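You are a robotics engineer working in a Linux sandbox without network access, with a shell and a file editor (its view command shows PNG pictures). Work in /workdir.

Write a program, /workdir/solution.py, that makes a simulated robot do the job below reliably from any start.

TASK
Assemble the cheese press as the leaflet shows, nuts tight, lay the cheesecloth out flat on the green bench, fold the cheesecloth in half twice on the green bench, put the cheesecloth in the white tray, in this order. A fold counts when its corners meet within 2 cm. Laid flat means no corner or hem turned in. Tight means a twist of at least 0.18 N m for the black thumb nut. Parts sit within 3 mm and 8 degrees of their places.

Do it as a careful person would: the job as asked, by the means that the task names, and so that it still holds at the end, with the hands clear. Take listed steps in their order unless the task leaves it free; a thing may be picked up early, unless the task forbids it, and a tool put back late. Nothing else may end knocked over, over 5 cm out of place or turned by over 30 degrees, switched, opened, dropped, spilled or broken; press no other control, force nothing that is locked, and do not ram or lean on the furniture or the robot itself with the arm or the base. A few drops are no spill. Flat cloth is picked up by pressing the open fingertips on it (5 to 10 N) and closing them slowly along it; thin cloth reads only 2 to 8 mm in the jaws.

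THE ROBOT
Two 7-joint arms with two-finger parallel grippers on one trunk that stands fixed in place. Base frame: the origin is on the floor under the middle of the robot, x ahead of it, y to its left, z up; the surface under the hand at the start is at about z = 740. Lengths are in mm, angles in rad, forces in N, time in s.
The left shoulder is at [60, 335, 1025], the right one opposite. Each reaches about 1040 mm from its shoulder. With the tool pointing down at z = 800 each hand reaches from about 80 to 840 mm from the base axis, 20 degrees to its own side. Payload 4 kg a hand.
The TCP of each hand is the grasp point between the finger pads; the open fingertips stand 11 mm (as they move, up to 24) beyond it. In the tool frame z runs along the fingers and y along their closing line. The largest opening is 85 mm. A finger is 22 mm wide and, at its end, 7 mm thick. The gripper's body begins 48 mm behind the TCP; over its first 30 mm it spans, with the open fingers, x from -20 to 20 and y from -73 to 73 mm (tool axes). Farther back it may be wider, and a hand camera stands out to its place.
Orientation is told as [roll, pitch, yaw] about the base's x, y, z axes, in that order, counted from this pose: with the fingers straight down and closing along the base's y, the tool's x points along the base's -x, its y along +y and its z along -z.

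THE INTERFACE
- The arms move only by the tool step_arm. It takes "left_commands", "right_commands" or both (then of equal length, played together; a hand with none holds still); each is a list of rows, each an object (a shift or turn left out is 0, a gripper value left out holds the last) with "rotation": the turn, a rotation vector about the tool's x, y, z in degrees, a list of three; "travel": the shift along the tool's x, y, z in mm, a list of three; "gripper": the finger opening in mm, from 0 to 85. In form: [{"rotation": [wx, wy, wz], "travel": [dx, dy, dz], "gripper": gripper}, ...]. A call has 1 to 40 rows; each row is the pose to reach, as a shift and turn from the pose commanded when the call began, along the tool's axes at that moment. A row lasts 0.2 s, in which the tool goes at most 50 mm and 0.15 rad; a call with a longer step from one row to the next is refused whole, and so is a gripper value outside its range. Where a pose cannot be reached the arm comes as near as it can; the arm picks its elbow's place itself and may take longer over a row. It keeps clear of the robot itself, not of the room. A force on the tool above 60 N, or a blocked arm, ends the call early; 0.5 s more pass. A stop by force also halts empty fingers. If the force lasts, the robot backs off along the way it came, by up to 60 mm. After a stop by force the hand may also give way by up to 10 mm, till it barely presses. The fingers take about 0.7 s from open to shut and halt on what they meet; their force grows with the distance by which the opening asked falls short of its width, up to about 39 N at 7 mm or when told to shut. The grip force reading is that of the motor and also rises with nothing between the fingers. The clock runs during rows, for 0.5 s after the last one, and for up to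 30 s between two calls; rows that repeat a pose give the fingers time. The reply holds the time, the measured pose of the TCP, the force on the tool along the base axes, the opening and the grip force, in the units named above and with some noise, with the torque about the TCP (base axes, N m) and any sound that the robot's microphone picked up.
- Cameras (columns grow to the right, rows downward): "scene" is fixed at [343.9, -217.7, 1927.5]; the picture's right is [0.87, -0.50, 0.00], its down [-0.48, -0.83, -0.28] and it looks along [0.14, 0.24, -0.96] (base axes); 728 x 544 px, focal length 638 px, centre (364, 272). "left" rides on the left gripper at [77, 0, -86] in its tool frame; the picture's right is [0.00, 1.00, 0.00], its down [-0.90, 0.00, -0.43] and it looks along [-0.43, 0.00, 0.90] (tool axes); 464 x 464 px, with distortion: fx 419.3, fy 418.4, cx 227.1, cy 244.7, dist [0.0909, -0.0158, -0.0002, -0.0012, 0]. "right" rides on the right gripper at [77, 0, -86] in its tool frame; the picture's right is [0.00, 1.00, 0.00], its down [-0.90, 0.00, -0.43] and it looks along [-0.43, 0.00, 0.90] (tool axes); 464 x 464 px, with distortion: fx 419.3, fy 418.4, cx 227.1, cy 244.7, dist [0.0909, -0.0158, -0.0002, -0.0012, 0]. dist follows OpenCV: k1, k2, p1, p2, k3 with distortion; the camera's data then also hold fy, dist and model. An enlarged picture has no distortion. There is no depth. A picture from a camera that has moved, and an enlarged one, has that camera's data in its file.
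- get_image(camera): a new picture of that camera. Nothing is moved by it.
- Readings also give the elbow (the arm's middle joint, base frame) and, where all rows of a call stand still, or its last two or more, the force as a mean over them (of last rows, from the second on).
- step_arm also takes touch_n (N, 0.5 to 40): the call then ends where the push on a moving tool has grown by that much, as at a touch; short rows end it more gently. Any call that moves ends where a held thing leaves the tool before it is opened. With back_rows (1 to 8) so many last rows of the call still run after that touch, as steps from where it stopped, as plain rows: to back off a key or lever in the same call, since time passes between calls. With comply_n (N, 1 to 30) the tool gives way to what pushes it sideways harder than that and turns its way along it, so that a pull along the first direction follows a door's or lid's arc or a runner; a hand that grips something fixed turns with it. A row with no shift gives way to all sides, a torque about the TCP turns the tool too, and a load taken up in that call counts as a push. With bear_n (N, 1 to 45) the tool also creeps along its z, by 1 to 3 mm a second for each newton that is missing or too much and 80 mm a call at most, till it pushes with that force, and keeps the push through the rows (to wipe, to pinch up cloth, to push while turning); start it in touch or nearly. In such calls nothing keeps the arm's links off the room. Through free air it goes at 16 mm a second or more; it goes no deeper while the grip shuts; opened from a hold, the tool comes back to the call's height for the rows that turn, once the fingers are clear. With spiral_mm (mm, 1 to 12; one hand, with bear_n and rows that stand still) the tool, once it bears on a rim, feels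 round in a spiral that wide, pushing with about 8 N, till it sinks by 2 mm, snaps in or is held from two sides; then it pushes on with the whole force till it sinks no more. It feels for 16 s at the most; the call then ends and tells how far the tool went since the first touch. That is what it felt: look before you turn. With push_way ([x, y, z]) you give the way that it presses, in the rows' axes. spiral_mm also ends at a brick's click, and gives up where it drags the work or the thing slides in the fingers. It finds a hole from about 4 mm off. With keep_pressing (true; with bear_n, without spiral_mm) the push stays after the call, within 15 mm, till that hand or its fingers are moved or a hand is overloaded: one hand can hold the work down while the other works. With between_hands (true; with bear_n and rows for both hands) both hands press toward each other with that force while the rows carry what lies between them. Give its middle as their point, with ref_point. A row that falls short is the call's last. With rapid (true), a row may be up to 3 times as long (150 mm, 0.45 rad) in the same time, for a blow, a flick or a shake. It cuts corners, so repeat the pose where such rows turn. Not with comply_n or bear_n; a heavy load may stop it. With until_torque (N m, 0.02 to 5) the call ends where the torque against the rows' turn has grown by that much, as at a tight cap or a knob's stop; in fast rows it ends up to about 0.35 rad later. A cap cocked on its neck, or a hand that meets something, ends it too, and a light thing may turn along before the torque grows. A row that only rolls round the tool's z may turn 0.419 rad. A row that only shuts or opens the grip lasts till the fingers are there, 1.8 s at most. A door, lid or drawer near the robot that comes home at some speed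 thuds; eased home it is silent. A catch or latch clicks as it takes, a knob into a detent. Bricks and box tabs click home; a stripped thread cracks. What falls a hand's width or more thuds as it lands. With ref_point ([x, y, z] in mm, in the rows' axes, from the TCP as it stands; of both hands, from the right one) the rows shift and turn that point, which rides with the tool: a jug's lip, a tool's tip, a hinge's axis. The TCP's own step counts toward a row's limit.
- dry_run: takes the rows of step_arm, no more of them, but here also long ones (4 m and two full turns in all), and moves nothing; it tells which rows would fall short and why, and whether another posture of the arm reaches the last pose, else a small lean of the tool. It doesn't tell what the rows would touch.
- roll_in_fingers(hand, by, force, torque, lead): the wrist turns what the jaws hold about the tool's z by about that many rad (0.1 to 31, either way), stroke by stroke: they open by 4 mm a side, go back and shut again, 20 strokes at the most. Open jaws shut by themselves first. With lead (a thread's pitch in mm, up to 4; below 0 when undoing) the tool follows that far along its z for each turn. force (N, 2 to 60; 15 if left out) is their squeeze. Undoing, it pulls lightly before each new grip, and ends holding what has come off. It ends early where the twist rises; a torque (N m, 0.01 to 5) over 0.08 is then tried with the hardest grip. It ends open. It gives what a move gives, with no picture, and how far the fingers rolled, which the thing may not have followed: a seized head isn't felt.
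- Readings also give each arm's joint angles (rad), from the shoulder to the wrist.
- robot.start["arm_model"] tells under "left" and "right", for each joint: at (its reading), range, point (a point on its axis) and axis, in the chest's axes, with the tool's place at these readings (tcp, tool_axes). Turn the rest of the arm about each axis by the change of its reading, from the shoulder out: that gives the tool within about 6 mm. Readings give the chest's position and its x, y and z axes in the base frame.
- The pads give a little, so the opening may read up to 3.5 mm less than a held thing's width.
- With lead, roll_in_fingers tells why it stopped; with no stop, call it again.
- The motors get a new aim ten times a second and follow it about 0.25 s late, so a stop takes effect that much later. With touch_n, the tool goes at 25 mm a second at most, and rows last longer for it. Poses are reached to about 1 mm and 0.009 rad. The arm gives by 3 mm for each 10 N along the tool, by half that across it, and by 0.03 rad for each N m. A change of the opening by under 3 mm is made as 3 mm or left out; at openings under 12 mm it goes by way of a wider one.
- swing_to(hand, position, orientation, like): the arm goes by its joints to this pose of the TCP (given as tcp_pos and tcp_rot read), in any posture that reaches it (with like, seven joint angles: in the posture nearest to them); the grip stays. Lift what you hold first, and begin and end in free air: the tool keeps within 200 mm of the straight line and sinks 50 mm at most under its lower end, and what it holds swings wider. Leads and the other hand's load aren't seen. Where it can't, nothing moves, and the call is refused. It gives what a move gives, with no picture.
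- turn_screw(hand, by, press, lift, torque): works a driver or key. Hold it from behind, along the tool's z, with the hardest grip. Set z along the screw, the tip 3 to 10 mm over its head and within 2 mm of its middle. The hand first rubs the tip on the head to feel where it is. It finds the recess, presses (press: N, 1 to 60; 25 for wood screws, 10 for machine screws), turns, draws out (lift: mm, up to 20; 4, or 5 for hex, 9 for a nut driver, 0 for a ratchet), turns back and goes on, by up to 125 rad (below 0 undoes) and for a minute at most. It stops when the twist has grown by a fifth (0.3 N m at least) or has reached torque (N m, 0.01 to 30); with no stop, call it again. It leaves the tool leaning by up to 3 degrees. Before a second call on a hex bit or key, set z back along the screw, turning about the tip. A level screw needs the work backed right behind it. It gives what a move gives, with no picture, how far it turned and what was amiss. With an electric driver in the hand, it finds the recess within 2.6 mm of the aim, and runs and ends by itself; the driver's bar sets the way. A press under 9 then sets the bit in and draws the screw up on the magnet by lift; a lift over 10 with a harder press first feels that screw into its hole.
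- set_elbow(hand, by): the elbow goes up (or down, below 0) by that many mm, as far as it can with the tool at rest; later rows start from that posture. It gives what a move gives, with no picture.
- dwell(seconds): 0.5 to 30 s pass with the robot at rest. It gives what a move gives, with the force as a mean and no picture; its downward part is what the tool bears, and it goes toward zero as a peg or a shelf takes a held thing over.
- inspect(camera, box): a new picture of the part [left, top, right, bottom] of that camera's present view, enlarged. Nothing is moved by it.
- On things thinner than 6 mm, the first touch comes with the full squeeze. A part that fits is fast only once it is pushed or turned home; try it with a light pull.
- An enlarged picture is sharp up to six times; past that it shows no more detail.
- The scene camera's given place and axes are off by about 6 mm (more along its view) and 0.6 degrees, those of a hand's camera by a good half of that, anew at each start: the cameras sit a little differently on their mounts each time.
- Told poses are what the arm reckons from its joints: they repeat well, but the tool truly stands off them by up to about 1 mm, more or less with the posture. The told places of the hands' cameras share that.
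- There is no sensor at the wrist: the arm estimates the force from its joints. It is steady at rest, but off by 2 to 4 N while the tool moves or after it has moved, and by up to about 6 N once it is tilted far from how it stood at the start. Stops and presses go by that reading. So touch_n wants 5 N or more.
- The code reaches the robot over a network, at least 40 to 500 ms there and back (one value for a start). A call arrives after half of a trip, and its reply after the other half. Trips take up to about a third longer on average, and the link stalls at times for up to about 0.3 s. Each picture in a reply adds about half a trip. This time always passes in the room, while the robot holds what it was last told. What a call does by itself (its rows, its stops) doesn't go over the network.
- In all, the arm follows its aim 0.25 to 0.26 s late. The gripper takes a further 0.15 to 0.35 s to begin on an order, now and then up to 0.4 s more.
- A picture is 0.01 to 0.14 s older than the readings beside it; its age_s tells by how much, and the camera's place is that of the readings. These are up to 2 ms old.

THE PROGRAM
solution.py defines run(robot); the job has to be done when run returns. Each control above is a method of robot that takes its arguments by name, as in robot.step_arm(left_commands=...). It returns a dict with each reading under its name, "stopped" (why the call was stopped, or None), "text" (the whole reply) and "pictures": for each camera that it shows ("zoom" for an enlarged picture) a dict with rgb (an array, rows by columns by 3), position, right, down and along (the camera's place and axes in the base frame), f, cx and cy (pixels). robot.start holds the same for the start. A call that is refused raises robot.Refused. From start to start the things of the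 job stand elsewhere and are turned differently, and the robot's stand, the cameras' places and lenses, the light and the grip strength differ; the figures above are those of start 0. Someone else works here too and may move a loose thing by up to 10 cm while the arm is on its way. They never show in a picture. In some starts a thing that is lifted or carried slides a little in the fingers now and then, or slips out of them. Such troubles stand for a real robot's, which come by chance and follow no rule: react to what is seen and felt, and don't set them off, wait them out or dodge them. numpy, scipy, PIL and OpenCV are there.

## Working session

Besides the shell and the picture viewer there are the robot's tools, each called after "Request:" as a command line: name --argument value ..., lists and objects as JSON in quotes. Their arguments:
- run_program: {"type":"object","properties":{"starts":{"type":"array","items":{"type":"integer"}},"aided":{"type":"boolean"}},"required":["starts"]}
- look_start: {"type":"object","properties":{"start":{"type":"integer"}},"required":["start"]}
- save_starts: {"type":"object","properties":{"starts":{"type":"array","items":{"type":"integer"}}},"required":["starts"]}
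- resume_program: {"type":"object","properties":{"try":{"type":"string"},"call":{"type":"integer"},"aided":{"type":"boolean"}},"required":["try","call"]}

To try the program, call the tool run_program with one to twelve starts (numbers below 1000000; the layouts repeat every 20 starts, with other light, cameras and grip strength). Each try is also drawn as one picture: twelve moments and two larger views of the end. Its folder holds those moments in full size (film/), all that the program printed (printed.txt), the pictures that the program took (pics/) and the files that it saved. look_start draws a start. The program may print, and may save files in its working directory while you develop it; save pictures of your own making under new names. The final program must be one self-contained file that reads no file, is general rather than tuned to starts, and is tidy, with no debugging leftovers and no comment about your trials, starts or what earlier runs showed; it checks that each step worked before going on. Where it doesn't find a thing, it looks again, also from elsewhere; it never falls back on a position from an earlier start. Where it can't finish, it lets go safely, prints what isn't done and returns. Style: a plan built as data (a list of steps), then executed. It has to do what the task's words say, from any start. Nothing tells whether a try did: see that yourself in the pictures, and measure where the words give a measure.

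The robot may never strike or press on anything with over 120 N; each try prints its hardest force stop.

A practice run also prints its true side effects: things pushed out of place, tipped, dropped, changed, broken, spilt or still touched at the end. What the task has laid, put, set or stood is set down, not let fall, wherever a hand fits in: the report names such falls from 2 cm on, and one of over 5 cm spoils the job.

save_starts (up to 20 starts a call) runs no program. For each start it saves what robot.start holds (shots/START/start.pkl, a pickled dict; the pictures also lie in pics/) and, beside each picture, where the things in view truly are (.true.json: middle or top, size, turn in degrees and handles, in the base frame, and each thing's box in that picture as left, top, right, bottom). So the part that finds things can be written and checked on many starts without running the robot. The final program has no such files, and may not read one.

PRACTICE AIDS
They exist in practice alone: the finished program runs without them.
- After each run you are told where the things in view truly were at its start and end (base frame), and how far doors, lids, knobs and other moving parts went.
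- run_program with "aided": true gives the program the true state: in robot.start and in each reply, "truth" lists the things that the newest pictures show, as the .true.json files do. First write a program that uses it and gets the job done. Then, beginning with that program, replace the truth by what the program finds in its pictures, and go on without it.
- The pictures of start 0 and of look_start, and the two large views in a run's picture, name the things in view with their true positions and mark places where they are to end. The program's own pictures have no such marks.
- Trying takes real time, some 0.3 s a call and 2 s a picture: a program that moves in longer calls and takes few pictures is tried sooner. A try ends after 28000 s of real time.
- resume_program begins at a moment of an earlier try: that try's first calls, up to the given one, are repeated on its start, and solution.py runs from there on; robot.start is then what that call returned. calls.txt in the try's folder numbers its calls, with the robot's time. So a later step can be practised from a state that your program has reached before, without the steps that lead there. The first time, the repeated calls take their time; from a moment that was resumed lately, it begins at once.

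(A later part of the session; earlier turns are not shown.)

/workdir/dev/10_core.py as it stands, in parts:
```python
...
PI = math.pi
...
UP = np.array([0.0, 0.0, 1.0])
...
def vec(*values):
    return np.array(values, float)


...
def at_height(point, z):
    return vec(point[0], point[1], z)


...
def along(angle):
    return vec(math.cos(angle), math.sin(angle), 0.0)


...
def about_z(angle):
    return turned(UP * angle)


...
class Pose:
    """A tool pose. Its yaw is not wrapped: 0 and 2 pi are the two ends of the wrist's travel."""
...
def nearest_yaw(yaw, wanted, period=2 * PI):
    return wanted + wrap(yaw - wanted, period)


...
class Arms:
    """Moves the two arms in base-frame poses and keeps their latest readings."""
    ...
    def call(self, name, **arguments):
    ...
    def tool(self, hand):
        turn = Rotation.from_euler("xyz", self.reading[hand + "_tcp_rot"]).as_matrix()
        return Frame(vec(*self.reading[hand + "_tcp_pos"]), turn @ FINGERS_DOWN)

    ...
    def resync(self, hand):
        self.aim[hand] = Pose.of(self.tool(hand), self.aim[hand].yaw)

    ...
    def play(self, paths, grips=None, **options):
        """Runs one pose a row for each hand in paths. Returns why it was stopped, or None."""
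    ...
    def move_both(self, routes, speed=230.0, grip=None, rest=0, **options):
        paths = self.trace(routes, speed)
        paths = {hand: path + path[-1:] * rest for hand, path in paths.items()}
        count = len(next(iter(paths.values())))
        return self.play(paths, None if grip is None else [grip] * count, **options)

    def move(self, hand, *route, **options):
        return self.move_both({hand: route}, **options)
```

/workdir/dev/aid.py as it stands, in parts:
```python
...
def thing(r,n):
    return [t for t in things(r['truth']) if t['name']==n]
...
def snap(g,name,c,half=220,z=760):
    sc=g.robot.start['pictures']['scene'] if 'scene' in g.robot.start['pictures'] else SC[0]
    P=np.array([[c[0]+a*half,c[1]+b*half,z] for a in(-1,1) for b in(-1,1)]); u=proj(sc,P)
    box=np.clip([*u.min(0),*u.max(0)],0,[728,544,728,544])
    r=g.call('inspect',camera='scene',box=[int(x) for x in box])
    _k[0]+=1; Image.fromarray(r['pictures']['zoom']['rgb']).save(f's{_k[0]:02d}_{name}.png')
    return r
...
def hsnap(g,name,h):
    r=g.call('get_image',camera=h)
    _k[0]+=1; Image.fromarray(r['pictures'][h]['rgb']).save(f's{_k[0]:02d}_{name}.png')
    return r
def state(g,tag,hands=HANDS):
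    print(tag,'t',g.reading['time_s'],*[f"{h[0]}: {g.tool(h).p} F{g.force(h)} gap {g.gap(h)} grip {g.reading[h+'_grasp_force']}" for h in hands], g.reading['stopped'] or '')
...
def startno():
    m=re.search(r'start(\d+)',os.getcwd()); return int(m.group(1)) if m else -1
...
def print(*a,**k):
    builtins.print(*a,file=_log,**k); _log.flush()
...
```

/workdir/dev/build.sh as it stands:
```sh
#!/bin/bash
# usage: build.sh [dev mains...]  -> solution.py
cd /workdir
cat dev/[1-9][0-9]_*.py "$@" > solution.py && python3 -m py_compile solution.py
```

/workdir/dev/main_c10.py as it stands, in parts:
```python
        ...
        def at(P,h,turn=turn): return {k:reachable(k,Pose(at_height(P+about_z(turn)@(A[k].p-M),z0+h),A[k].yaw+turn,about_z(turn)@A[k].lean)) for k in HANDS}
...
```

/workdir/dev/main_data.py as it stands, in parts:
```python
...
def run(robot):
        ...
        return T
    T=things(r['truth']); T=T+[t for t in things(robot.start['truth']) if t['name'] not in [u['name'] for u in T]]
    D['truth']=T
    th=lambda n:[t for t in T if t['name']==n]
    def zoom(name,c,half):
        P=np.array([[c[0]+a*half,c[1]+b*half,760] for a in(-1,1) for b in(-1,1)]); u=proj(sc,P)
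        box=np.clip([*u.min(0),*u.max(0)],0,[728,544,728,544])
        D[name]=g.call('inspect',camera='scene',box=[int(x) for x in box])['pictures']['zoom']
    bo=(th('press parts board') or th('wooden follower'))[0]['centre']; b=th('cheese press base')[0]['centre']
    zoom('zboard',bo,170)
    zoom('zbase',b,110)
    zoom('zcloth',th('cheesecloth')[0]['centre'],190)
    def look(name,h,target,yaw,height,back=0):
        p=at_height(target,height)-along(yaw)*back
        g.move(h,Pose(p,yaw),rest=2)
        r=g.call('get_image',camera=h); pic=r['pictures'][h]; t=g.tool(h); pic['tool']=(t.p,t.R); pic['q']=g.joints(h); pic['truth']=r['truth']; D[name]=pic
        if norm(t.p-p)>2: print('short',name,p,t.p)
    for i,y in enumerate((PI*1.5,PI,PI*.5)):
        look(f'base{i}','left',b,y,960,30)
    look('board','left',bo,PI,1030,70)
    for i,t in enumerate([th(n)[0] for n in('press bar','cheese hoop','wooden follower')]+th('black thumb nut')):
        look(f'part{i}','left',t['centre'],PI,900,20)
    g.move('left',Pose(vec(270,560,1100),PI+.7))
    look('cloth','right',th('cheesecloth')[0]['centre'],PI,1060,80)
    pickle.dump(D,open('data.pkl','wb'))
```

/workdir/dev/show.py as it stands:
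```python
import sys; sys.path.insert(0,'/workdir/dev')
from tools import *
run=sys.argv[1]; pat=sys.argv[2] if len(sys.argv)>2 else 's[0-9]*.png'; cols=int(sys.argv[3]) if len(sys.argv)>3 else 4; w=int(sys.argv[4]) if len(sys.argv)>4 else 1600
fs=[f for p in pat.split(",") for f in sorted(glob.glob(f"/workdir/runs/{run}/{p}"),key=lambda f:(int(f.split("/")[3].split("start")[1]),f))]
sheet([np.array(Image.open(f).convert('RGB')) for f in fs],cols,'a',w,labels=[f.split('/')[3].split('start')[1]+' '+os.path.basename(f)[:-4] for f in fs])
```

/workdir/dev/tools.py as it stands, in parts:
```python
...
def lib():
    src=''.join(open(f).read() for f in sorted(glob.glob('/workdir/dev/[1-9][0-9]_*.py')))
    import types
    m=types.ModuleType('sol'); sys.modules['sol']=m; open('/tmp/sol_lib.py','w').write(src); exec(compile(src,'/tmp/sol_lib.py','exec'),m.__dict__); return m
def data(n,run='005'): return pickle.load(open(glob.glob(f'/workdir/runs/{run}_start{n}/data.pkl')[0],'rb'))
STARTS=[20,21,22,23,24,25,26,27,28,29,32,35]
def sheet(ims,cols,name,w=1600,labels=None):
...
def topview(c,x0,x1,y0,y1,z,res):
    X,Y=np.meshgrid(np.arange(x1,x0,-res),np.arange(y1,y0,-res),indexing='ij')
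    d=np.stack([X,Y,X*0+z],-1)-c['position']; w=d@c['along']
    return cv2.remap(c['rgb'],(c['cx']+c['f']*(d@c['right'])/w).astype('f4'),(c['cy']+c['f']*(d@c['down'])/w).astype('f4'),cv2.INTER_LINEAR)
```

View /workdir/v/a.png

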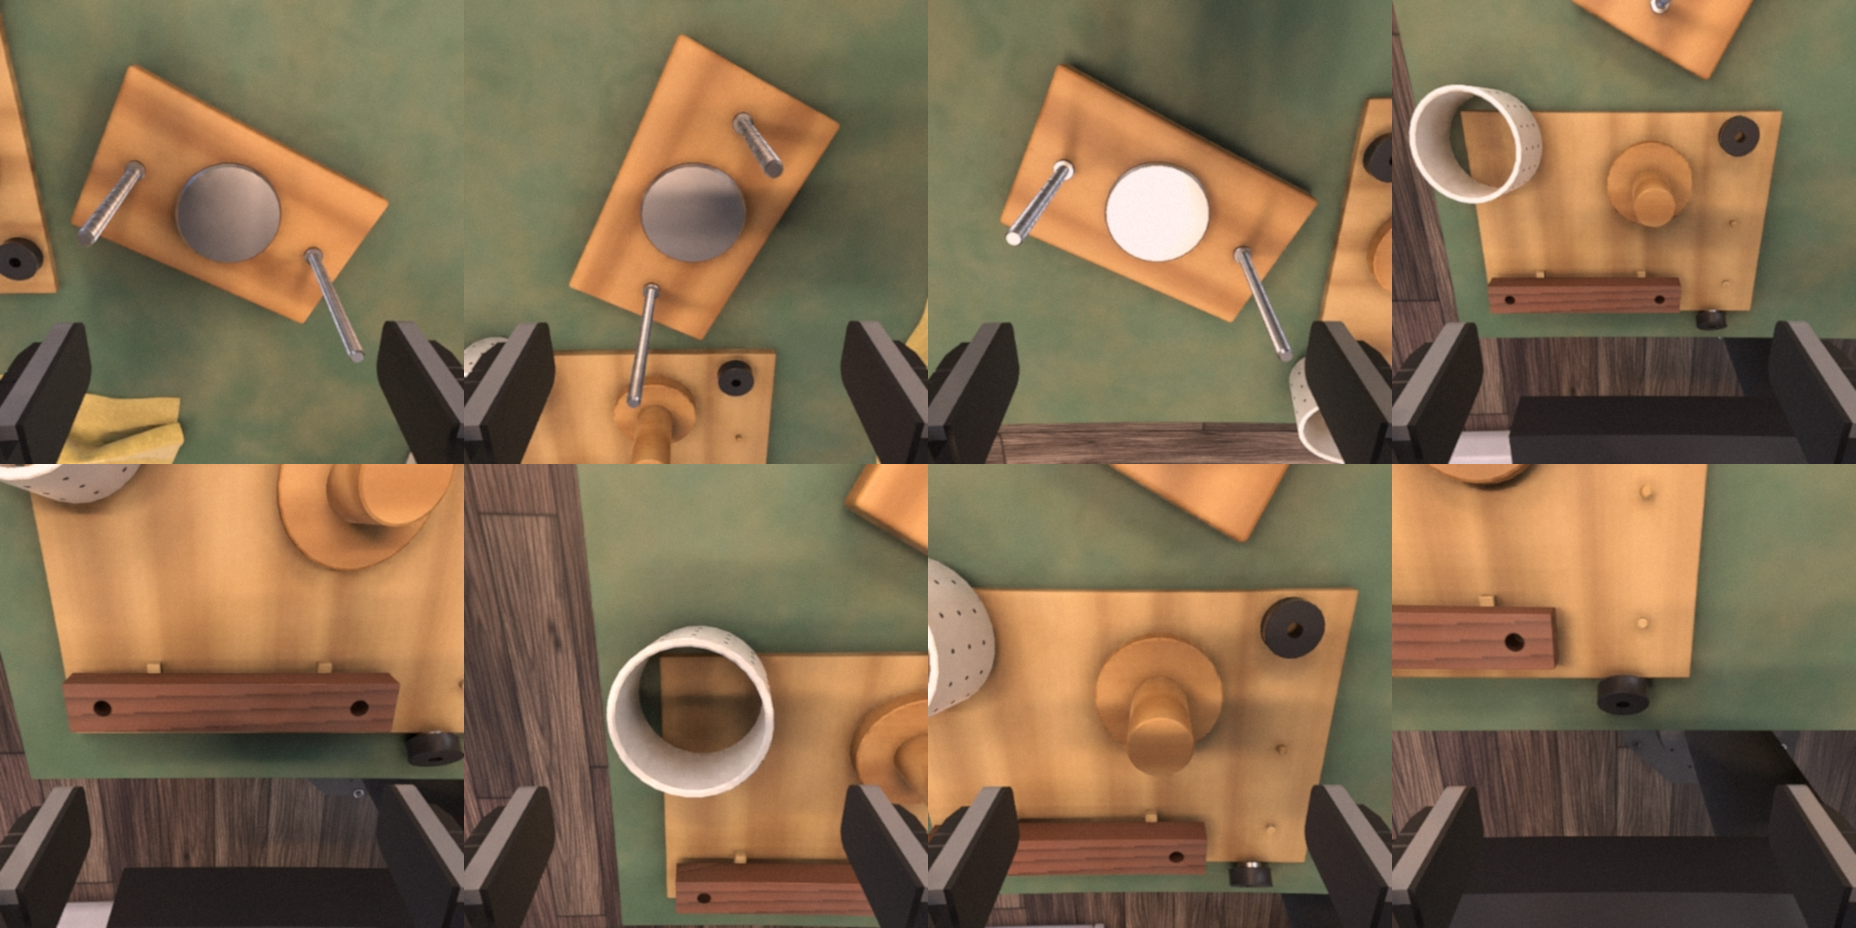

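```bash
cd /workdir; cat > /tmp/t1.py <<'E'
import sys,json; sys.path.insert(0,'/workdir/dev')
from tools import *
for n in range(20):
    T=[]
    for c in ('scene','left','right'):
        for t in json.load(open(f'shots/{n}/pics/000_{c}.true.json'))['things']:
            if not any(t['name']==u['name'] and t.get('centre')==u.get('centre') for u in T): T.append(t)
    s=f'{n:2d} '
    for nm,k in (('cheese press base','B'),('press parts board','bd'),('cheese hoop','H'),('wooden follower','F'),('press bar','bar'),('black thumb nut','n')):
        for t in T:
            if t['name']==nm: s+=f"{k}{[int(x) for x in t['centre'][:(2 if k in('B','bd') else 3)]]}".replace(' ','')+(f"y{int(t['yaw'])}" if k in('B','bar','bd') else '')+(f"t{t['tilt']}" if t['tilt'] else '')+' '
    print(s)
ims=[]
for n in STARTS:
    D=data(n)
    for k,i in (('part3',0),('part4',1)):
        if k not in D: continue
        t=[t for t in D['truth'] if t['name']=='black thumb nut'][i]; c=D[k]
        d=np.array(t['centre'])-c['position']; z=d@c['along']; u=int(c['cx']+c['f']*(d@c['right'])/z); v=int(c['cy']+c['f']*(d@c['down'])/z)
        im=np.pad(c['rgb'],((60,60),(60,60),(0,0)))[max(v,0)+10:max(v,0)+110,max(u,0)+10:max(u,0)+110]
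        if im.size: ims.append((255*(im/255)**.6).astype('u1'))
sheet(ims,8,'a',1800)
E
python3 /tmp/t1.py
```

```text
 0 B[691,265]y153 bd[450,325]y-90 H[528,439,774]t11 F[490,300,784] bar[380,360,766]y-90 n[342,231,753]t39 n[532,227,757] 
 1 B[638,226]y-113 bd[392,278]y-91 H[452,393,775] F[431,252,784] bar[323,341,765]y-119t5 n[369,179,757] n[480,176,757] 
 2 B[597,275]y-96 bd[354,316]y-93 H[385,418,775] F[393,289,784] bar[286,355,766]y-93 n[317,185,757] n[443,214,757] 
 3 B[660,356]y41 bd[396,364]y-87 H[461,489,774]t11 F[446,358,784] bar[324,395,766]y-87 n[386,221,753]t43 n[453,243,757] 
 4 B[595,347]y71 bd[341,327]y-92 H[392,456,775] F[355,326,784] bar[272,364,766]y-92 n[427,194,757] n[244,205,757] 
 5 B[585,391]y58 bd[359,368]y-90 H[377,476,775] F[366,340,784] bar[250,420,755]y87t21 n[412,258,757] n[280,273,758]t5 
 6 B[635,329]y163 bd[400,325]y-90 H[440,410,775] F[440,300,784] bar[292,409,755]y90t27 n[341,179,750]t16 n[363,243,757] 
 7 B[595,396]y-108 bd[368,346]y-99 H[421,423,775] F[403,315,784] bar[304,392,766]y-99 n[275,232,757] n[350,242,757] 
 8 B[740,286]y-23 bd[501,289]y-92 H[543,405,775] F[540,263,784] bar[467,310,762]y-91t16 n[409,295,757] n[411,220,757] 
 9 B[694,291]y-84 bd[450,325]y-90 H[481,450,775] F[569,319,781]t11 bar[380,360,766]y-90 n[396,196,757] n[497,249,757] 
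10 B[603,394]y67 bd[352,365]y-88 H[363,394,775] F[428,286,784] bar[281,398,766]y-88 n[263,229,757] n[355,260,757] 
11 B[668,334]y-9 bd[408,320]y-90 H[447,406,775] F[448,296,784] bar[320,295,766]y81t5 n[493,191,757] n[408,215,757] 
12 B[630,204]y-85 bd[402,207]y-86 H[436,295,775] F[408,177,784] bar[303,100,756]y94t36 n[488,80,757] n[500,184,757] 
13 B[640,304]y-148 bd[383,280]y-88 H[421,391,775] F[395,248,784] bar[312,312,766]y-88 n[290,170,757] n[415,147,757] 
14 B[592,342]y-40 bd[349,321]y-90 H[401,391,775] F[389,296,784] bar[279,356,766]y-90 n[256,187,757] n[349,216,757] 
15 B[602,333]y13 bd[350,375]y-90 H[368,473,775] F[390,350,784] bar[280,410,766]y-90 n[455,239,753]t38 n[401,242,757] 
16 B[620,285]y-95 bd[338,298]y-89 H[362,386,775] F[378,273,784] bar[267,331,766]y-89 n[274,191,757] n[386,178,757] 
17 B[593,345]y-162 bd[342,259]y-88 H[369,381,775] F[383,236,784] bar[271,292,766]y-88 n[288,128,757] n[376,154,757] 
18 B[626,271]y-68 bd[386,336]y-87 H[423,442,775] F[430,326,784] bar[314,368,766]y-87 n[294,229,757] n[478,220,757] 
19 B[690,213]y25 bd[443,273]y-89 H[481,359,775] F[469,251,784] bar[372,307,766]y-89 n[353,156,757] n[523,130,750]t16 
```

View /workdir/v/a.png

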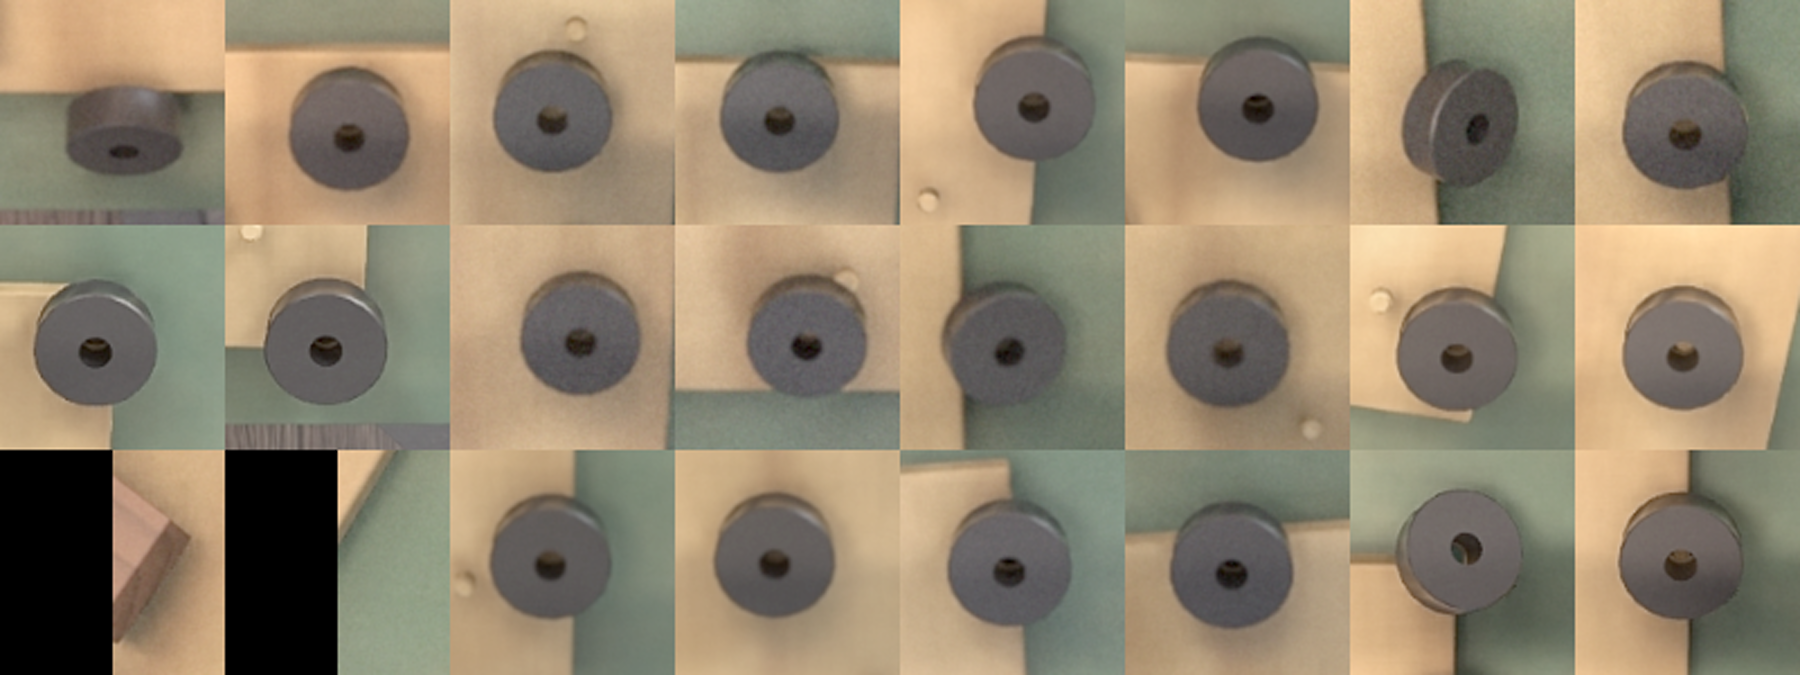

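```bash
cd /workdir; cat > dev/main_p1.py <<'E'
def run(robot):
    g=Arms(robot); h='left'; n=startno(); v=(n//20)%4
    g.move_both({'left':[Pose(vec(270,560,1100),PI+.7)],'right':[Pose(vec(270,-560,1100),PI-.7)]})
    r=g.call('get_image',camera='scene')
    base=thing(r,'cheese press base')[0]; B=vec(*base['centre']); by=math.radians(base['yaw'])
    C=lambda nm,i=0: vec(*thing(r,nm)[i]['centre'])
    def tell(tag,*names):
        rr=snap(g,tag,B,110,800)
        print('  ',tag,[(t['name'][-6:],t['centre'],t['yaw'],t['tilt']) for nm in names for t in thing(rr,nm)])
    def take(P,op,w):
        g.move(h,g.aim[h].at(max(g.aim[h].p[2],960)),P.at(960),P.at(P.p[2]+40),grip=op); g.move(h,P,speed=100)
        g.play({h:[P]*3},[0]*3); state(g,'took',[h]); hsnap(g,'held',h)
        g.move(h,P.at(P.p[2]+30),speed=100); g.move(h,P.at(985))
    def put(P,above,spiral=4,f=10):
        g.move(h,P.at(985),P.at(P.p[2]+above+6),rest=1); hsnap(g,'over',h); state(g,'over',[h])
        st=g.move(h,P.at(P.p[2]-3),speed=50,touch_n=6); state(g,f'touch (want {P.p})',[h])
        if g.tool(h).p[2]>P.p[2]+2:
            g.play({h:[g.aim[h]]*2},bear_n=f,spiral_mm=spiral); state(g,'spiral',[h])
            if g.tool(h).p[2]>P.p[2]+2:
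                g.move(h,g.aim[h].at(P.p[2]-3),speed=50,touch_n=8); state(g,'touch2',[h])
    def off(op):
        g.play({h:[g.aim[h]]*2},[op]*2); g.move(h,g.aim[h].at(985))
    yw=nearest_yaw(by,PI,PI)
    H=C('cheese hoop'); take(Pose(at_height(H+vec(0,41,0),H[2]+26),PI),26,4)
    put(Pose(at_height(B+about_z(yw-PI)@vec(0,41,0),812),yw),6); off(26); tell('hoop','cheese hoop','cheese press base')
    F=C('wooden follower'); take(Pose(at_height(F,F[2]+35),PI),55,32)
    put(Pose(at_height(B,834),yw),48); off(55); tell('follower','cheese hoop','wooden follower','cheese press base')
    b=thing(r,'press bar')[0]; take(Pose(vec(*b['centre'])+UP*16,nearest_yaw(math.radians(b['yaw']),PI+.5,PI)),55,30)
    put(Pose(at_height(B,843+16),yw),46); off(55); tell('bar','press bar','wooden follower','cheese press base')
    for i,s in enumerate((1,-1)):
        N=C('black thumb nut',i); take(Pose(N+UP*18,PI),55,32)
        rod=B+along(by)*75*s
        P=Pose(at_height(rod,888+18),nearest_yaw(by+PI/2,PI,PI))
        g.move(h,P.at(985),P.at(P.p[2]+6),rest=1); hsnap(g,'over',h)
        g.move(h,P.at(P.p[2]-30),speed=50,touch_n=6); state(g,f'touch (want {P.p})',[h])
        if v%2: g.play({h:[g.aim[h]]*2},bear_n=8,spiral_mm=4); state(g,'spiral',[h])
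        for k in range(5):
            rr=g.call('roll_in_fingers',hand=h,by=[31,31][k>0],force=15,torque=.3,lead=[2,2,3,3][v]); g.resync(h); state(g,'roll',[h]); print('   torque',rr['left_ft_torque'])
            tell('nut','black thumb nut','cheese press base')
            if 'twist' in rr['text'] or 'tight' in rr['text']: break
        off(55)
    g.move(h,Pose(vec(270,560,1100),PI+.7)); tell('end','cheese hoop','wooden follower','press bar','black thumb nut','cheese press base')
E
dev/build.sh dev/aid.py dev/cl.py dev/main_p1.py
```

```text
(no output)
```

Request:
run_program --starts '[82,102]' --aided true

```text
start 82: the program ran to its end; ended at 217 s after 88 calls; force stops 0; side effects: none; picture: runs/017_start82/film.png
truly, at the start (base frame, mm): cheese press base middle [597.0, 275.0, 810.0], turned -96.0 degrees; cheese hoop middle [385.0, 418.0, 775.0], turned 34.0 degrees; wooden follower middle [393.0, 289.0, 784.0], turned -93.0 degrees; press bar middle [286.0, 355.0, 766.0], turned -93.0 degrees; black thumb nut middle [317.0, 185.0, 757.0], turned 146.0 degrees; black thumb nut middle [443.0, 214.0, 757.0], turned 1.0 degrees; cheesecloth middle [451.0, 38.0, 749.0], its own corners [[574.0, -84.0, 741.0], [598.0, 100.0, 741.0], [307.0, 129.0, 741.0], [328.0, -90.0, 741.0]], 57% lying open; green bench top [613.0, -120.0, 740.0], turned -90.0 degrees; cloth tray top [566.0, -282.0, 744.0], turned -106.0 degrees; press parts board middle [354.0, 316.0, 748.0], turned -93.0 degrees; white tray middle [566.0, -282.0, 755.0], turned -106.0 degrees; cheese press leaflet middle [893.0, 107.0, 873.0], turned -83.0 degrees
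truly, at the end (base frame, mm): cheese press base middle [595.0, 274.0, 810.0], turned -97.0 degrees; cheese hoop middle [595.0, 275.0, 789.0], turned 106.0 degrees; wooden follower middle [596.0, 277.0, 804.0], turned -5.0 degrees; press bar middle [594.0, 274.0, 848.0], turned -96.0 degrees; black thumb nut middle [586.0, 203.0, 872.0], turned -64.0 degrees; black thumb nut middle [613.0, 435.0, 748.0], turned -152.0 degrees; cheesecloth middle [451.0, 38.0, 749.0], its own corners [[574.0, -84.0, 741.0], [598.0, 100.0, 741.0], [307.0, 129.0, 741.0], [328.0, -90.0, 741.0]], 57% lying open; green bench top [613.0, -120.0, 740.0], turned -90.0 degrees; cloth tray top [566.0, -282.0, 744.0], turned -106.0 degrees; press parts board middle [354.0, 316.0, 748.0], turned -93.0 degrees

start 102: the program crashed; ended at 436 s after 69 calls; force stops 0; side effects: none; picture: runs/017_start102/film.png
truly, at the start (base frame, mm): cheese press base middle [597.0, 275.0, 810.0], turned -96.0 degrees; cheese hoop middle [385.0, 418.0, 775.0], turned 34.0 degrees; wooden follower middle [393.0, 289.0, 784.0], turned -93.0 degrees; press bar middle [286.0, 355.0, 766.0], turned -93.0 degrees; black thumb nut middle [317.0, 185.0, 757.0], turned 146.0 degrees; black thumb nut middle [443.0, 214.0, 757.0], turned 1.0 degrees; cheesecloth middle [451.0, 38.0, 749.0], its own corners [[574.0, -84.0, 741.0], [598.0, 100.0, 741.0], [307.0, 129.0, 741.0], [328.0, -90.0, 741.0]], 57% lying open; green bench top [613.0, -120.0, 740.0], turned -90.0 degrees; cloth tray top [566.0, -282.0, 744.0], turned -106.0 degrees; press parts board middle [354.0, 316.0, 748.0], turned -93.0 degrees; white tray middle [566.0, -282.0, 755.0], turned -106.0 degrees
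truly, at the end (base frame, mm): cheese press base middle [606.0, 272.0, 810.0], turned -106.0 degrees; cheese hoop middle [605.0, 272.0, 789.0], turned 93.0 degrees; wooden follower middle [605.0, 270.0, 804.0], turned -15.0 degrees; press bar middle [606.0, 272.0, 849.0], turned -105.0 degrees; black thumb nut middle [586.0, 203.0, 861.0], turned 176.0 degrees; black thumb nut middle [443.0, 214.0, 757.0], turned 1.0 degrees; cheesecloth middle [451.0, 38.0, 749.0], its own corners [[574.0, -84.0, 741.0], [598.0, 100.0, 741.0], [307.0, 129.0, 741.0], [328.0, -90.0, 741.0]], 57% lying open; green bench top [613.0, -120.0, 740.0], turned -90.0 degrees; cloth tray top [566.0, -282.0, 744.0], turned -106.0 degrees; press parts board middle [354.0, 316.0, 748.0], turned -93.0 degrees; cheese press leaflet middle [893.0, 107.0, 873.0], turned -83.0 degrees
Traceback (most recent call last):
  File "solution.py", line 161, in call
    reply = getattr(self.robot, name)(**arguments)
Refused: row 1 steps farther than a row can; nothing moved

The above exception was the direct cause of the following exception:

Traceback (most recent call last):
  File "solution.py", line 432, in run
    N=C('black thumb nut',i); take(Pose(N+UP*18,PI),55,32)
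                              ~~~~^^^^^^^^^^^^^^^^^^^^^^^^
  File "solution.py", line 413, in take
    g.play({h:[P]*3},[0]*3); state(g,'took',[h]); hsnap(g,'held',h)
    ~~~~~~^^^^^^^^^^^^^^^^^
  File "solution.py", line 200, in play
    reply = self.call("step_arm", **commands, **options)
  File "solution.py", line 342, in _logged
    try: r=_call(self,name,**k)
           ~~~~~^^^^^^^^^^^^^^^
  File "solution.py", line 163, in call
    raise Trouble(f"{name} was refused: {refusal}") from refusal
<run_path>.Trouble: step_arm was refused: row 1 steps farther than a row can; nothing moved
```

```bash
cd /workdir; cat runs/017_start82/log.txt runs/017_start102/log.txt | cut -c1-420
```

```text
took t 12.7 l: [385.4 458.8 800.9] F[1.2 0.8 0.4] gap 4.3 grip 21.4 
over t 19.7 l: [556.1 278.8 823.9] F[-0.1 -0.2 -0.2] gap 4.3 grip 21.1 
  #11 step_arm: stopped in row 2 (left hand): the force on the tool changed by as much as was asked
touch (want [556.2 279.3 812. ]) t 21.7 l: [556.6 279.4 814.9] F[ 0.5 -0.7  0.6] gap 4.3 grip 20.8 stopped in row 2 (left hand): the force on the tool changed by as much as was asked; the commanded pose now lies on the row's line, as far along as the tool got
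  #12 step_arm: the left tool went since the first touch: [-0.7, -2.2, -0.7]
spiral t 39.0 l: [556.1 277.1 814.1] F[-0.8 -0.2  7.7] gap 4.3 grip 20.8 
  #13 step_arm: stopped in row 1 (left hand): the force on the tool changed by as much as was asked
touch2 t 40.2 l: [556.1 277.2 813.9] F[-0.4  0.   0.8] gap 4.3 grip 21.3 stopped in row 1 (left hand): the force on the tool changed by as much as was asked; the commanded pose now lies on the row's line, as far along as the tool got
   hoop [('e hoop', [596.0, 274.0, 789.0], 120.0, 0), ('s base', [595.0, 274.0, 810.0], -96.0, 0)]
took t 50.3 l: [393.6 288.9 818.4] F[0.1 0.1 1.2] gap 32.1 grip 24.2 
over t 56.7 l: [597.2 276.8 888.4] F[ 1.5 -0.4 -1.2] gap 32.1 grip 24.1 
  #25 step_arm: stopped in row 6 (left hand): the force on the tool changed by as much as was asked
touch (want [597. 275. 834.]) t 60.3 l: [597.1 276.2 838.4] F[-1.5  0.  -0.3] gap 32.1 grip 23.7 stopped in row 6 (left hand): the force on the tool changed by as much as was asked; the commanded pose now lies on the row's line, as far along as the tool got
  #26 step_arm: the left tool went since the first touch: [-0.9, 2.9, 0.2]
spiral t 77.6 l: [596.5 279.  838.5] F[-0.5 -1.1  7.2] gap 32.1 grip 24.2 
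  #27 step_arm: stopped in row 1 (left hand): the force on the tool changed by as much as was asked
touch2 t 78.8 l: [596.5 279.  837.6] F[-0.5 -1.  -1.3] gap 32.1 grip 23.8 stopped in row 1 (left hand): the force on the tool changed by as much as was asked; the commanded pose now lies on the row's line, as far along as the tool got
   follower [('e hoop', [595.0, 275.0, 789.0], 106.0, 0), ('llower', [596.0, 277.0, 804.0], -5.0, 0), ('s base', [595.0, 274.0, 810.0], -97.0, 0)]
took t 91.0 l: [286.7 354.6 782.5] F[0.  0.1 0.2] gap 30.0 grip 23.5 
over t 97.5 l: [598.1 274.3 911.4] F[ 0.4 -0.9 -0.5] gap 30.0 grip 23.5 
  #39 step_arm: stopped in row 2 (left hand): the force on the tool changed by as much as was asked
touch (want [597. 275. 859.]) t 99.3 l: [597.4 274.3 905.7] F[ 0.3 -0.8  0.1] gap 30.0 grip 23.5 stopped in row 2 (left hand): the force on the tool changed by as much as was asked; the commanded pose now lies on the row's line, as far along as the tool got
  #40 step_arm: the left tool went since the first touch: [-3.0, -0.7, -41.1] | stopped in row 2 (left hand): it sank and bears again, or is held from two sides
spiral t 105.4 l: [594.6 273.7 864.7] F[-0.2 -0.1  3.6] gap 30.0 grip 23.7 stopped in row 2 (left hand): it sank and bears again, or is held from two sides; the commanded pose is now the measured one
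  #41 step_arm: stopped in row 1 (left hand): the force on the tool changed by as much as was asked
touch2 t 106.6 l: [594.7 273.7 864.7] F[-0.4  0.6  0.4] gap 30.0 grip 23.5 stopped in row 1 (left hand): the force on the tool changed by as much as was asked; the commanded pose now lies on the row's line, as far along as the tool got
   bar [('ss bar', [594.0, 274.0, 848.0], -96.0, 0), ('llower', [596.0, 277.0, 804.0], -5.0, 0), ('s base', [595.0, 274.0, 810.0], -97.0, 0)]
took t 117.4 l: [316.6 184.9 775. ] F[ 0.9 -0.3 -0.1] gap 32.1 grip 23.5 
  #53 step_arm: stopped in row 2 (left hand): the force on the tool changed by as much as was asked
touch (want [589.2 200.4 906. ]) t 124.5 l: [590.1 200.7 906.1] F[ 0.5 -0.6  0.5] gap 32.1 grip 23.5 stopped in row 2 (left hand): the force on the tool changed by as much as was asked; the commanded pose now lies on the row's line, as far along as the tool got
  #54 roll_in_fingers: fingers rolled: 3.665 | strokes: 2 | stopped: the grip shut on nothing
roll t 147.8 l: [588.4 201.2 904.6] F[ 0.3 -2.1  0.7] gap 0.0 grip 17.0 the grip shut on nothing
   torque [0.37, 0.19, 0.31]
   nut [('mb nut', [587.0, 202.0, 872.0], -64.0, 0), ('mb nut', [443.0, 214.0, 757.0], 1.0, 0), ('s base', [595.0, 274.0, 810.0], -97.0, 0)]
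  #56 roll_in_fingers: fingers rolled: 0.0 | strokes: 0 | stopped: the jaws are shut, and hold nothing
roll t 150.4 l: [588.4 201.2 904.6] F[ 0.3 -2.1 -0.8] gap 0.0 grip 17.4 the jaws are shut, and hold nothing
   torque [0.36, 0.17, 0.31]
   nut [('mb nut', [587.0, 202.0, 872.0], -64.0, 0), ('mb nut', [443.0, 214.0, 757.0], 1.0, 0), ('s base', [595.0, 274.0, 810.0], -97.0, 0)]
  #58 roll_in_fingers: fingers rolled: 0.0 | strokes: 0 | stopped: the jaws are shut, and hold nothing
roll t 153.2 l: [588.4 201.2 904.6] F[ 0.3 -2.  -0.8] gap 0.0 grip 17.2 the jaws are shut, and hold nothing
   torque [0.37, 0.19, 0.31]
   nut [('mb nut', [587.0, 202.0, 872.0], -64.0, 0), ('mb nut', [443.0, 214.0, 757.0], 1.0, 0), ('s base', [595.0, 274.0, 810.0], -97.0, 0)]
  #60 roll_in_fingers: fingers rolled: 0.0 | strokes: 0 | stopped: the jaws are shut, and hold nothing
roll t 155.8 l: [588.4 201.2 904.6] F[ 0.3 -2.  -0.8] gap 0.0 grip 17.2 the jaws are shut, and hold nothing
   torque [0.36, 0.18, 0.31]
   nut [('mb nut', [587.0, 202.0, 872.0], -64.0, 0), ('mb nut', [443.0, 214.0, 757.0], 1.0, 0), ('s base', [595.0, 274.0, 810.0], -97.0, 0)]
  #62 roll_in_fingers: fingers rolled: 0.0 | strokes: 0 | stopped: the jaws are shut, and hold nothing
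roll t 158.5 l: [588.4 201.2 904.6] F[ 0.4 -2.1 -0.8] gap 0.0 grip 17.1 the jaws are shut, and hold nothing
   torque [0.35, 0.16, 0.31]
   nut [('mb nut', [587.0, 202.0, 872.0], -64.0, 0), ('mb nut', [443.0, 214.0, 757.0], 1.0, 0), ('s base', [595.0, 274.0, 810.0], -97.0, 0)]
took t 167.7 l: [443.3 213.8 775. ] F[-0.5 -0.6  0.2] gap 32.1 grip 23.6 
  #74 step_arm: stopped in row 2 (left hand): the force on the tool changed by as much as was asked
touch (want [604.8 349.6 906. ]) t 174.7 l: [604.8 349.7 905.2] F[ 0.9 -1.   0. ] gap 32.3 grip 23.4 stopped in row 2 (left hand): the force on the tool changed by as much as was asked; the commanded pose now lies on the row's line, as far along as the tool got
  #75 roll_in_fingers: heard: thud | fingers rolled: 3.316 | strokes: 2 | stopped: the grip shut on nothing
roll t 198.6 l: [603.5 348.5 904.1] F[ 0.4  0.6 -1.1] gap 0.0 grip 19.1 the grip shut on nothing
   torque [0.03, 0.29, 0.1]
   nut [('mb nut', [586.0, 203.0, 872.0], -64.0, 0), ('mb nut', [613.0, 435.0, 748.0], -152.0, 180), ('s base', [595.0, 274.0, 810.0], -97.0, 0)]
  #77 roll_in_fingers: fingers rolled: 0.0 | strokes: 0 | stopped: the jaws are shut, and hold nothing
roll t 201.5 l: [603.5 348.5 904.1] F[ 0.3  0.3 -1.2] gap 0.0 grip 19.7 the jaws are shut, and hold nothing
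   torque [0.03, 0.27, 0.09]
   nut [('mb nut', [586.0, 203.0, 872.0], -64.0, 0), ('mb nut', [613.0, 435.0, 748.0], -152.0, 180), ('s base', [595.0, 274.0, 810.0], -97.0, 0)]
  #79 roll_in_fingers: fingers rolled: 0.0 | strokes: 0 | stopped: the jaws are shut, and hold nothing
roll t 204.1 l: [603.5 348.5 904.1] F[ 0.3  0.3 -1.2] gap 0.0 grip 19.4 the jaws are shut, and hold nothing
   torque [0.04, 0.26, 0.1]
   nut [('mb nut', [586.0, 203.0, 872.0], -64.0, 0), ('mb nut', [613.0, 435.0, 748.0], -152.0, 180), ('s base', [595.0, 274.0, 810.0], -97.0, 0)]
  #81 roll_in_fingers: fingers rolled: 0.0 | strokes: 0 | stopped: the jaws are shut, and hold nothing
roll t 206.9 l: [603.5 348.5 904.1] F[ 0.4  0.3 -1.1] gap 0.0 grip 19.6 the jaws are shut, and hold nothing
   torque [0.02, 0.25, 0.1]
   nut [('mb nut', [586.0, 203.0, 872.0], -64.0, 0), ('mb nut', [613.0, 435.0, 748.0], -152.0, 180), ('s base', [595.0, 274.0, 810.0], -97.0, 0)]
  #83 roll_in_fingers: fingers rolled: 0.0 | strokes: 0 | stopped: the jaws are shut, and hold nothing
roll t 209.5 l: [603.5 348.5 904.1] F[ 0.5  0.3 -1.1] gap 0.0 grip 19.4 the jaws are shut, and hold nothing
   torque [0.02, 0.26, 0.1]
   nut [('mb nut', [586.0, 203.0, 872.0], -64.0, 0), ('mb nut', [613.0, 435.0, 748.0], -152.0, 180), ('s base', [595.0, 274.0, 810.0], -97.0, 0)]
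   end [('e hoop', [595.0, 275.0, 789.0], 106.0, 0), ('llower', [596.0, 277.0, 804.0], -5.0, 0), ('ss bar', [594.0, 274.0, 848.0], -96.0, 0), ('mb nut', [586.0, 203.0, 872.0], -64.0, 0), ('mb nut', [613.0, 435.0, 748.0], -152.0, 180), ('s base', [595.0, 274.0, 810.0], -97.0, 0)]
took t 14.6 l: [385.3 459.  801.4] F[-1.5 -0.4  1.4] gap 4.4 grip 37.3 
over t 22.3 l: [556.3 279.  823.5] F[-0.3  1.2  0.4] gap 4.4 grip 38.2 
  #11 step_arm: stopped in row 2 (left hand): the force on the tool changed by as much as was asked
touch (want [556.2 279.3 812. ]) t 24.4 l: [556.7 279.2 822.2] F[-1.8  1.   1.9] gap 4.4 grip 37.4 stopped in row 2 (left hand): the force on the tool changed by as much as was asked; the commanded pose now lies on the row's line, as far along as the tool got
  #12 step_arm: the left tool went since the first touch: [-0.2, -0.1, -0.5]
spiral t 41.9 l: [556.6 279.2 821.7] F[-3.   0.8  8.4] gap 4.4 grip 37.6 
  #13 step_arm: stopped in row 2 (left hand): the force on the tool changed by as much as was asked
touch2 t 43.3 l: [556.5 278.8 821.8] F[-2.4  1.3  1.5] gap 4.4 grip 38.0 stopped in row 2 (left hand): the force on the tool changed by as much as was asked; the commanded pose now lies on the row's line, as far along as the tool got
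   hoop [('e hoop', [596.0, 272.0, 789.0], 114.0, 0), ('s base', [595.0, 273.0, 810.0], -96.0, 0)]
took t 55.7 l: [393.  288.  817.7] F[-1.3  0.3  1.2] gap 32.0 grip 41.1 
over t 63.1 l: [596.7 274.1 888.1] F[-1.3 -0.3 -0.9] gap 32.0 grip 40.8 
  #25 step_arm: stopped in row 6 (left hand): the force on the tool changed by as much as was asked
touch (want [597. 275. 834.]) t 67.1 l: [596.7 274.  838. ] F[-1.3 -0.1  2.4] gap 32.0 grip 41.3 stopped in row 6 (left hand): the force on the tool changed by as much as was asked; the commanded pose now lies on the row's line, as far along as the tool got
  #26 step_arm: the left tool went since the first touch: [-3.5, -3.6, 0.6]
spiral t 84.6 l: [593.4 270.2 838.4] F[-2.4  0.7  7.9] gap 32.0 grip 40.8 
  #27 step_arm: stopped in row 1 (left hand): the force on the tool changed by as much as was asked
touch2 t 86.0 l: [593.8 270.5 838. ] F[-1.4  1.7  0.6] gap 32.0 grip 40.8 stopped in row 1 (left hand): the force on the tool changed by as much as was asked; the commanded pose now lies on the row's line, as far along as the tool got
   follower [('e hoop', [595.0, 272.0, 789.0], 101.0, 0), ('llower', [594.0, 271.0, 804.0], -6.0, 0), ('s base', [595.0, 273.0, 810.0], -96.0, 0)]
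took t 99.9 l: [286.1 354.6 782.1] F[-1.2  0.3  1.5] gap 29.9 grip 40.2 
over t 107.0 l: [597.2 274.4 911.1] F[-0.7  1.3 -0.2] gap 29.9 grip 40.7 
  #39 step_arm: stopped in row 2 (left hand): the force on the tool changed by as much as was asked
touch (want [597. 275. 859.]) t 109.3 l: [596.6 274.8 905.1] F[-2.2  0.2  1. ] gap 29.9 grip 40.7 stopped in row 2 (left hand): the force on the tool changed by as much as was asked; the commanded pose now lies on the row's line, as far along as the tool got
  #40 step_arm: the left tool went since the first touch: [-1.9, -1.3, -41.0] | stopped in row 2 (left hand): it sank and bears again, or is held from two sides
spiral t 115.4 l: [594.9 273.4 864.2] F[-2.2  0.5  5.1] gap 29.9 grip 40.9 stopped in row 2 (left hand): it sank and bears again, or is held from two sides; the commanded pose is now the measured one
  #41 step_arm: stopped in row 1 (left hand): the force on the tool changed by as much as was asked
touch2 t 116.8 l: [594.9 273.5 864.2] F[-1.3  0.7  2.1] gap 29.9 grip 40.5 stopped in row 1 (left hand): the force on the tool changed by as much as was asked; the commanded pose now lies on the row's line, as far along as the tool got
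   bar [('ss bar', [595.0, 273.0, 848.0], -97.0, 0), ('llower', [595.0, 270.0, 804.0], -6.0, 0), ('s base', [595.0, 273.0, 810.0], -96.0, 0)]
took t 128.8 l: [317.2 184.4 774.1] F[-2.7  0.2  1.3] gap 32.0 grip 40.4 
  #53 step_arm: stopped in row 2 (left hand): the force on the tool changed by as much as was asked
touch (want [589.2 200.4 906. ]) t 137.6 l: [589.9 200.1 905.2] F[-1.4  1.5  1.5] gap 32.0 grip 40.8 stopped in row 2 (left hand): the force on the tool changed by as much as was asked; the commanded pose now lies on the row's line, as far along as the tool got
  #54 step_arm: the left tool went since the first touch: [-2.8, 1.0, -15.8] | stopped in row 2 (left hand): it sank and bears again, or is held from two sides
spiral t 143.6 l: [587.3 201.3 889.1] F[-1.9  1.   7.1] gap 31.6 grip 41.0 stopped in row 2 (left hand): it sank and bears again, or is held from two sides; the commanded pose is now the measured one
  #55 roll_in_fingers: fingers rolled: 16.232 | strokes: 6
roll t 208.2 l: [586.9 200.  885.3] F[-2.6  1.1  0.9] gap 47.3 grip 0.0 
   torque [-0.47, -0.43, 0.05]
   nut [('mb nut', [587.0, 200.0, 869.0], -72.0, 0), ('mb nut', [443.0, 214.0, 757.0], 1.0, 0), ('s base', [595.0, 272.0, 810.0], -97.0, 0)]
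  #57 roll_in_fingers: fingers rolled: 12.392 | strokes: 5
roll t 270.4 l: [587.1 200.2 883.1] F[-1.9  0.2  1.2] gap 47.3 grip 0.1 
   torque [-0.16, -0.17, 0.07]
   nut [('mb nut', [587.0, 200.0, 867.0], -63.0, 0), ('mb nut', [443.0, 214.0, 757.0], 1.0, 0), ('s base', [596.0, 272.0, 810.0], -97.0, 0)]
  #59 roll_in_fingers: fingers rolled: 12.566 | strokes: 5
roll t 334.3 l: [586.9 200.  881.5] F[-1.7 -0.1  0.6] gap 47.3 grip 0.1 
   torque [-0.09, -0.13, 0.07]
   nut [('mb nut', [587.0, 200.0, 864.0], -67.0, 0), ('mb nut', [443.0, 214.0, 757.0], 1.0, 0), ('s base', [596.0, 271.0, 810.0], -97.0, 0)]
  #61 roll_in_fingers: fingers rolled: 12.566 | strokes: 5
roll t 396.4 l: [587.3 200.1 879.9] F[-2.7  0.4 -0.1] gap 47.3 grip 0.0 
   torque [-0.09, -0.46, 0.07]
   nut [('mb nut', [587.0, 199.0, 862.0], -71.0, 0), ('mb nut', [443.0, 214.0, 757.0], 1.0, 0), ('s base', [596.0, 271.0, 810.0], -97.0, 0)]
  #63 roll_in_fingers: fingers rolled: 1.78 | strokes: 3 | stopped: the twist at the wrist rose to the torque asked for
roll t 424.6 l: [586.7 200.3 878.9] F[-2.4  0.5  0.8] gap 46.2 grip 0.0 the twist at the wrist rose to the torque asked for
   torque [-0.05, -0.27, 0.04]
   nut [('mb nut', [586.0, 203.0, 861.0], 176.0, 0), ('mb nut', [443.0, 214.0, 757.0], 1.0, 0), ('s base', [606.0, 272.0, 810.0], -106.0, 0)]
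  #67 step_arm: left hand out of reach, approached as far as the arm can: row 23 (row 23: joint 6, 7 at its end (1 is at the shoulder); short by 1.0 mm and 0.07 rad)
     q [-0.34, 1.34, -2.07, 1.57, 1.31, 2.05, 3.06] [-0.82, -0.0, 0.02, 1.69, -0.0, 1.46, 0.14]
  #68 step_arm: left hand out of reach, approached as far as the arm can: row 1 (row 1: joint 6, 7 at its end (1 is at the shoulder); short by 13.0 mm and 0.122 rad)
     q [-0.34, 1.34, -2.07, 1.58, 1.31, 2.04, 3.06] [-0.82, -0.0, 0.02, 1.69, -0.0, 1.46, 0.14]
  !! step_arm was refused: row 1 steps farther than a row can; nothing moved
```

```bash
cd /workdir; cat > /tmp/t1.py <<'E'
import sys,json; sys.path.insert(0,'/workdir/dev')
from tools import *
sheet([data(n)['zboard']['rgb'] for n in STARTS],4,'a',1800,labels=STARTS)
E
python3 /tmp/t1.py; python3 dev/show.py '017_start102' 's*held.png,s*over.png' 4 1600; cp v/a.png v/b.png; python3 /tmp/t1.py
```

```text
(no output)
```

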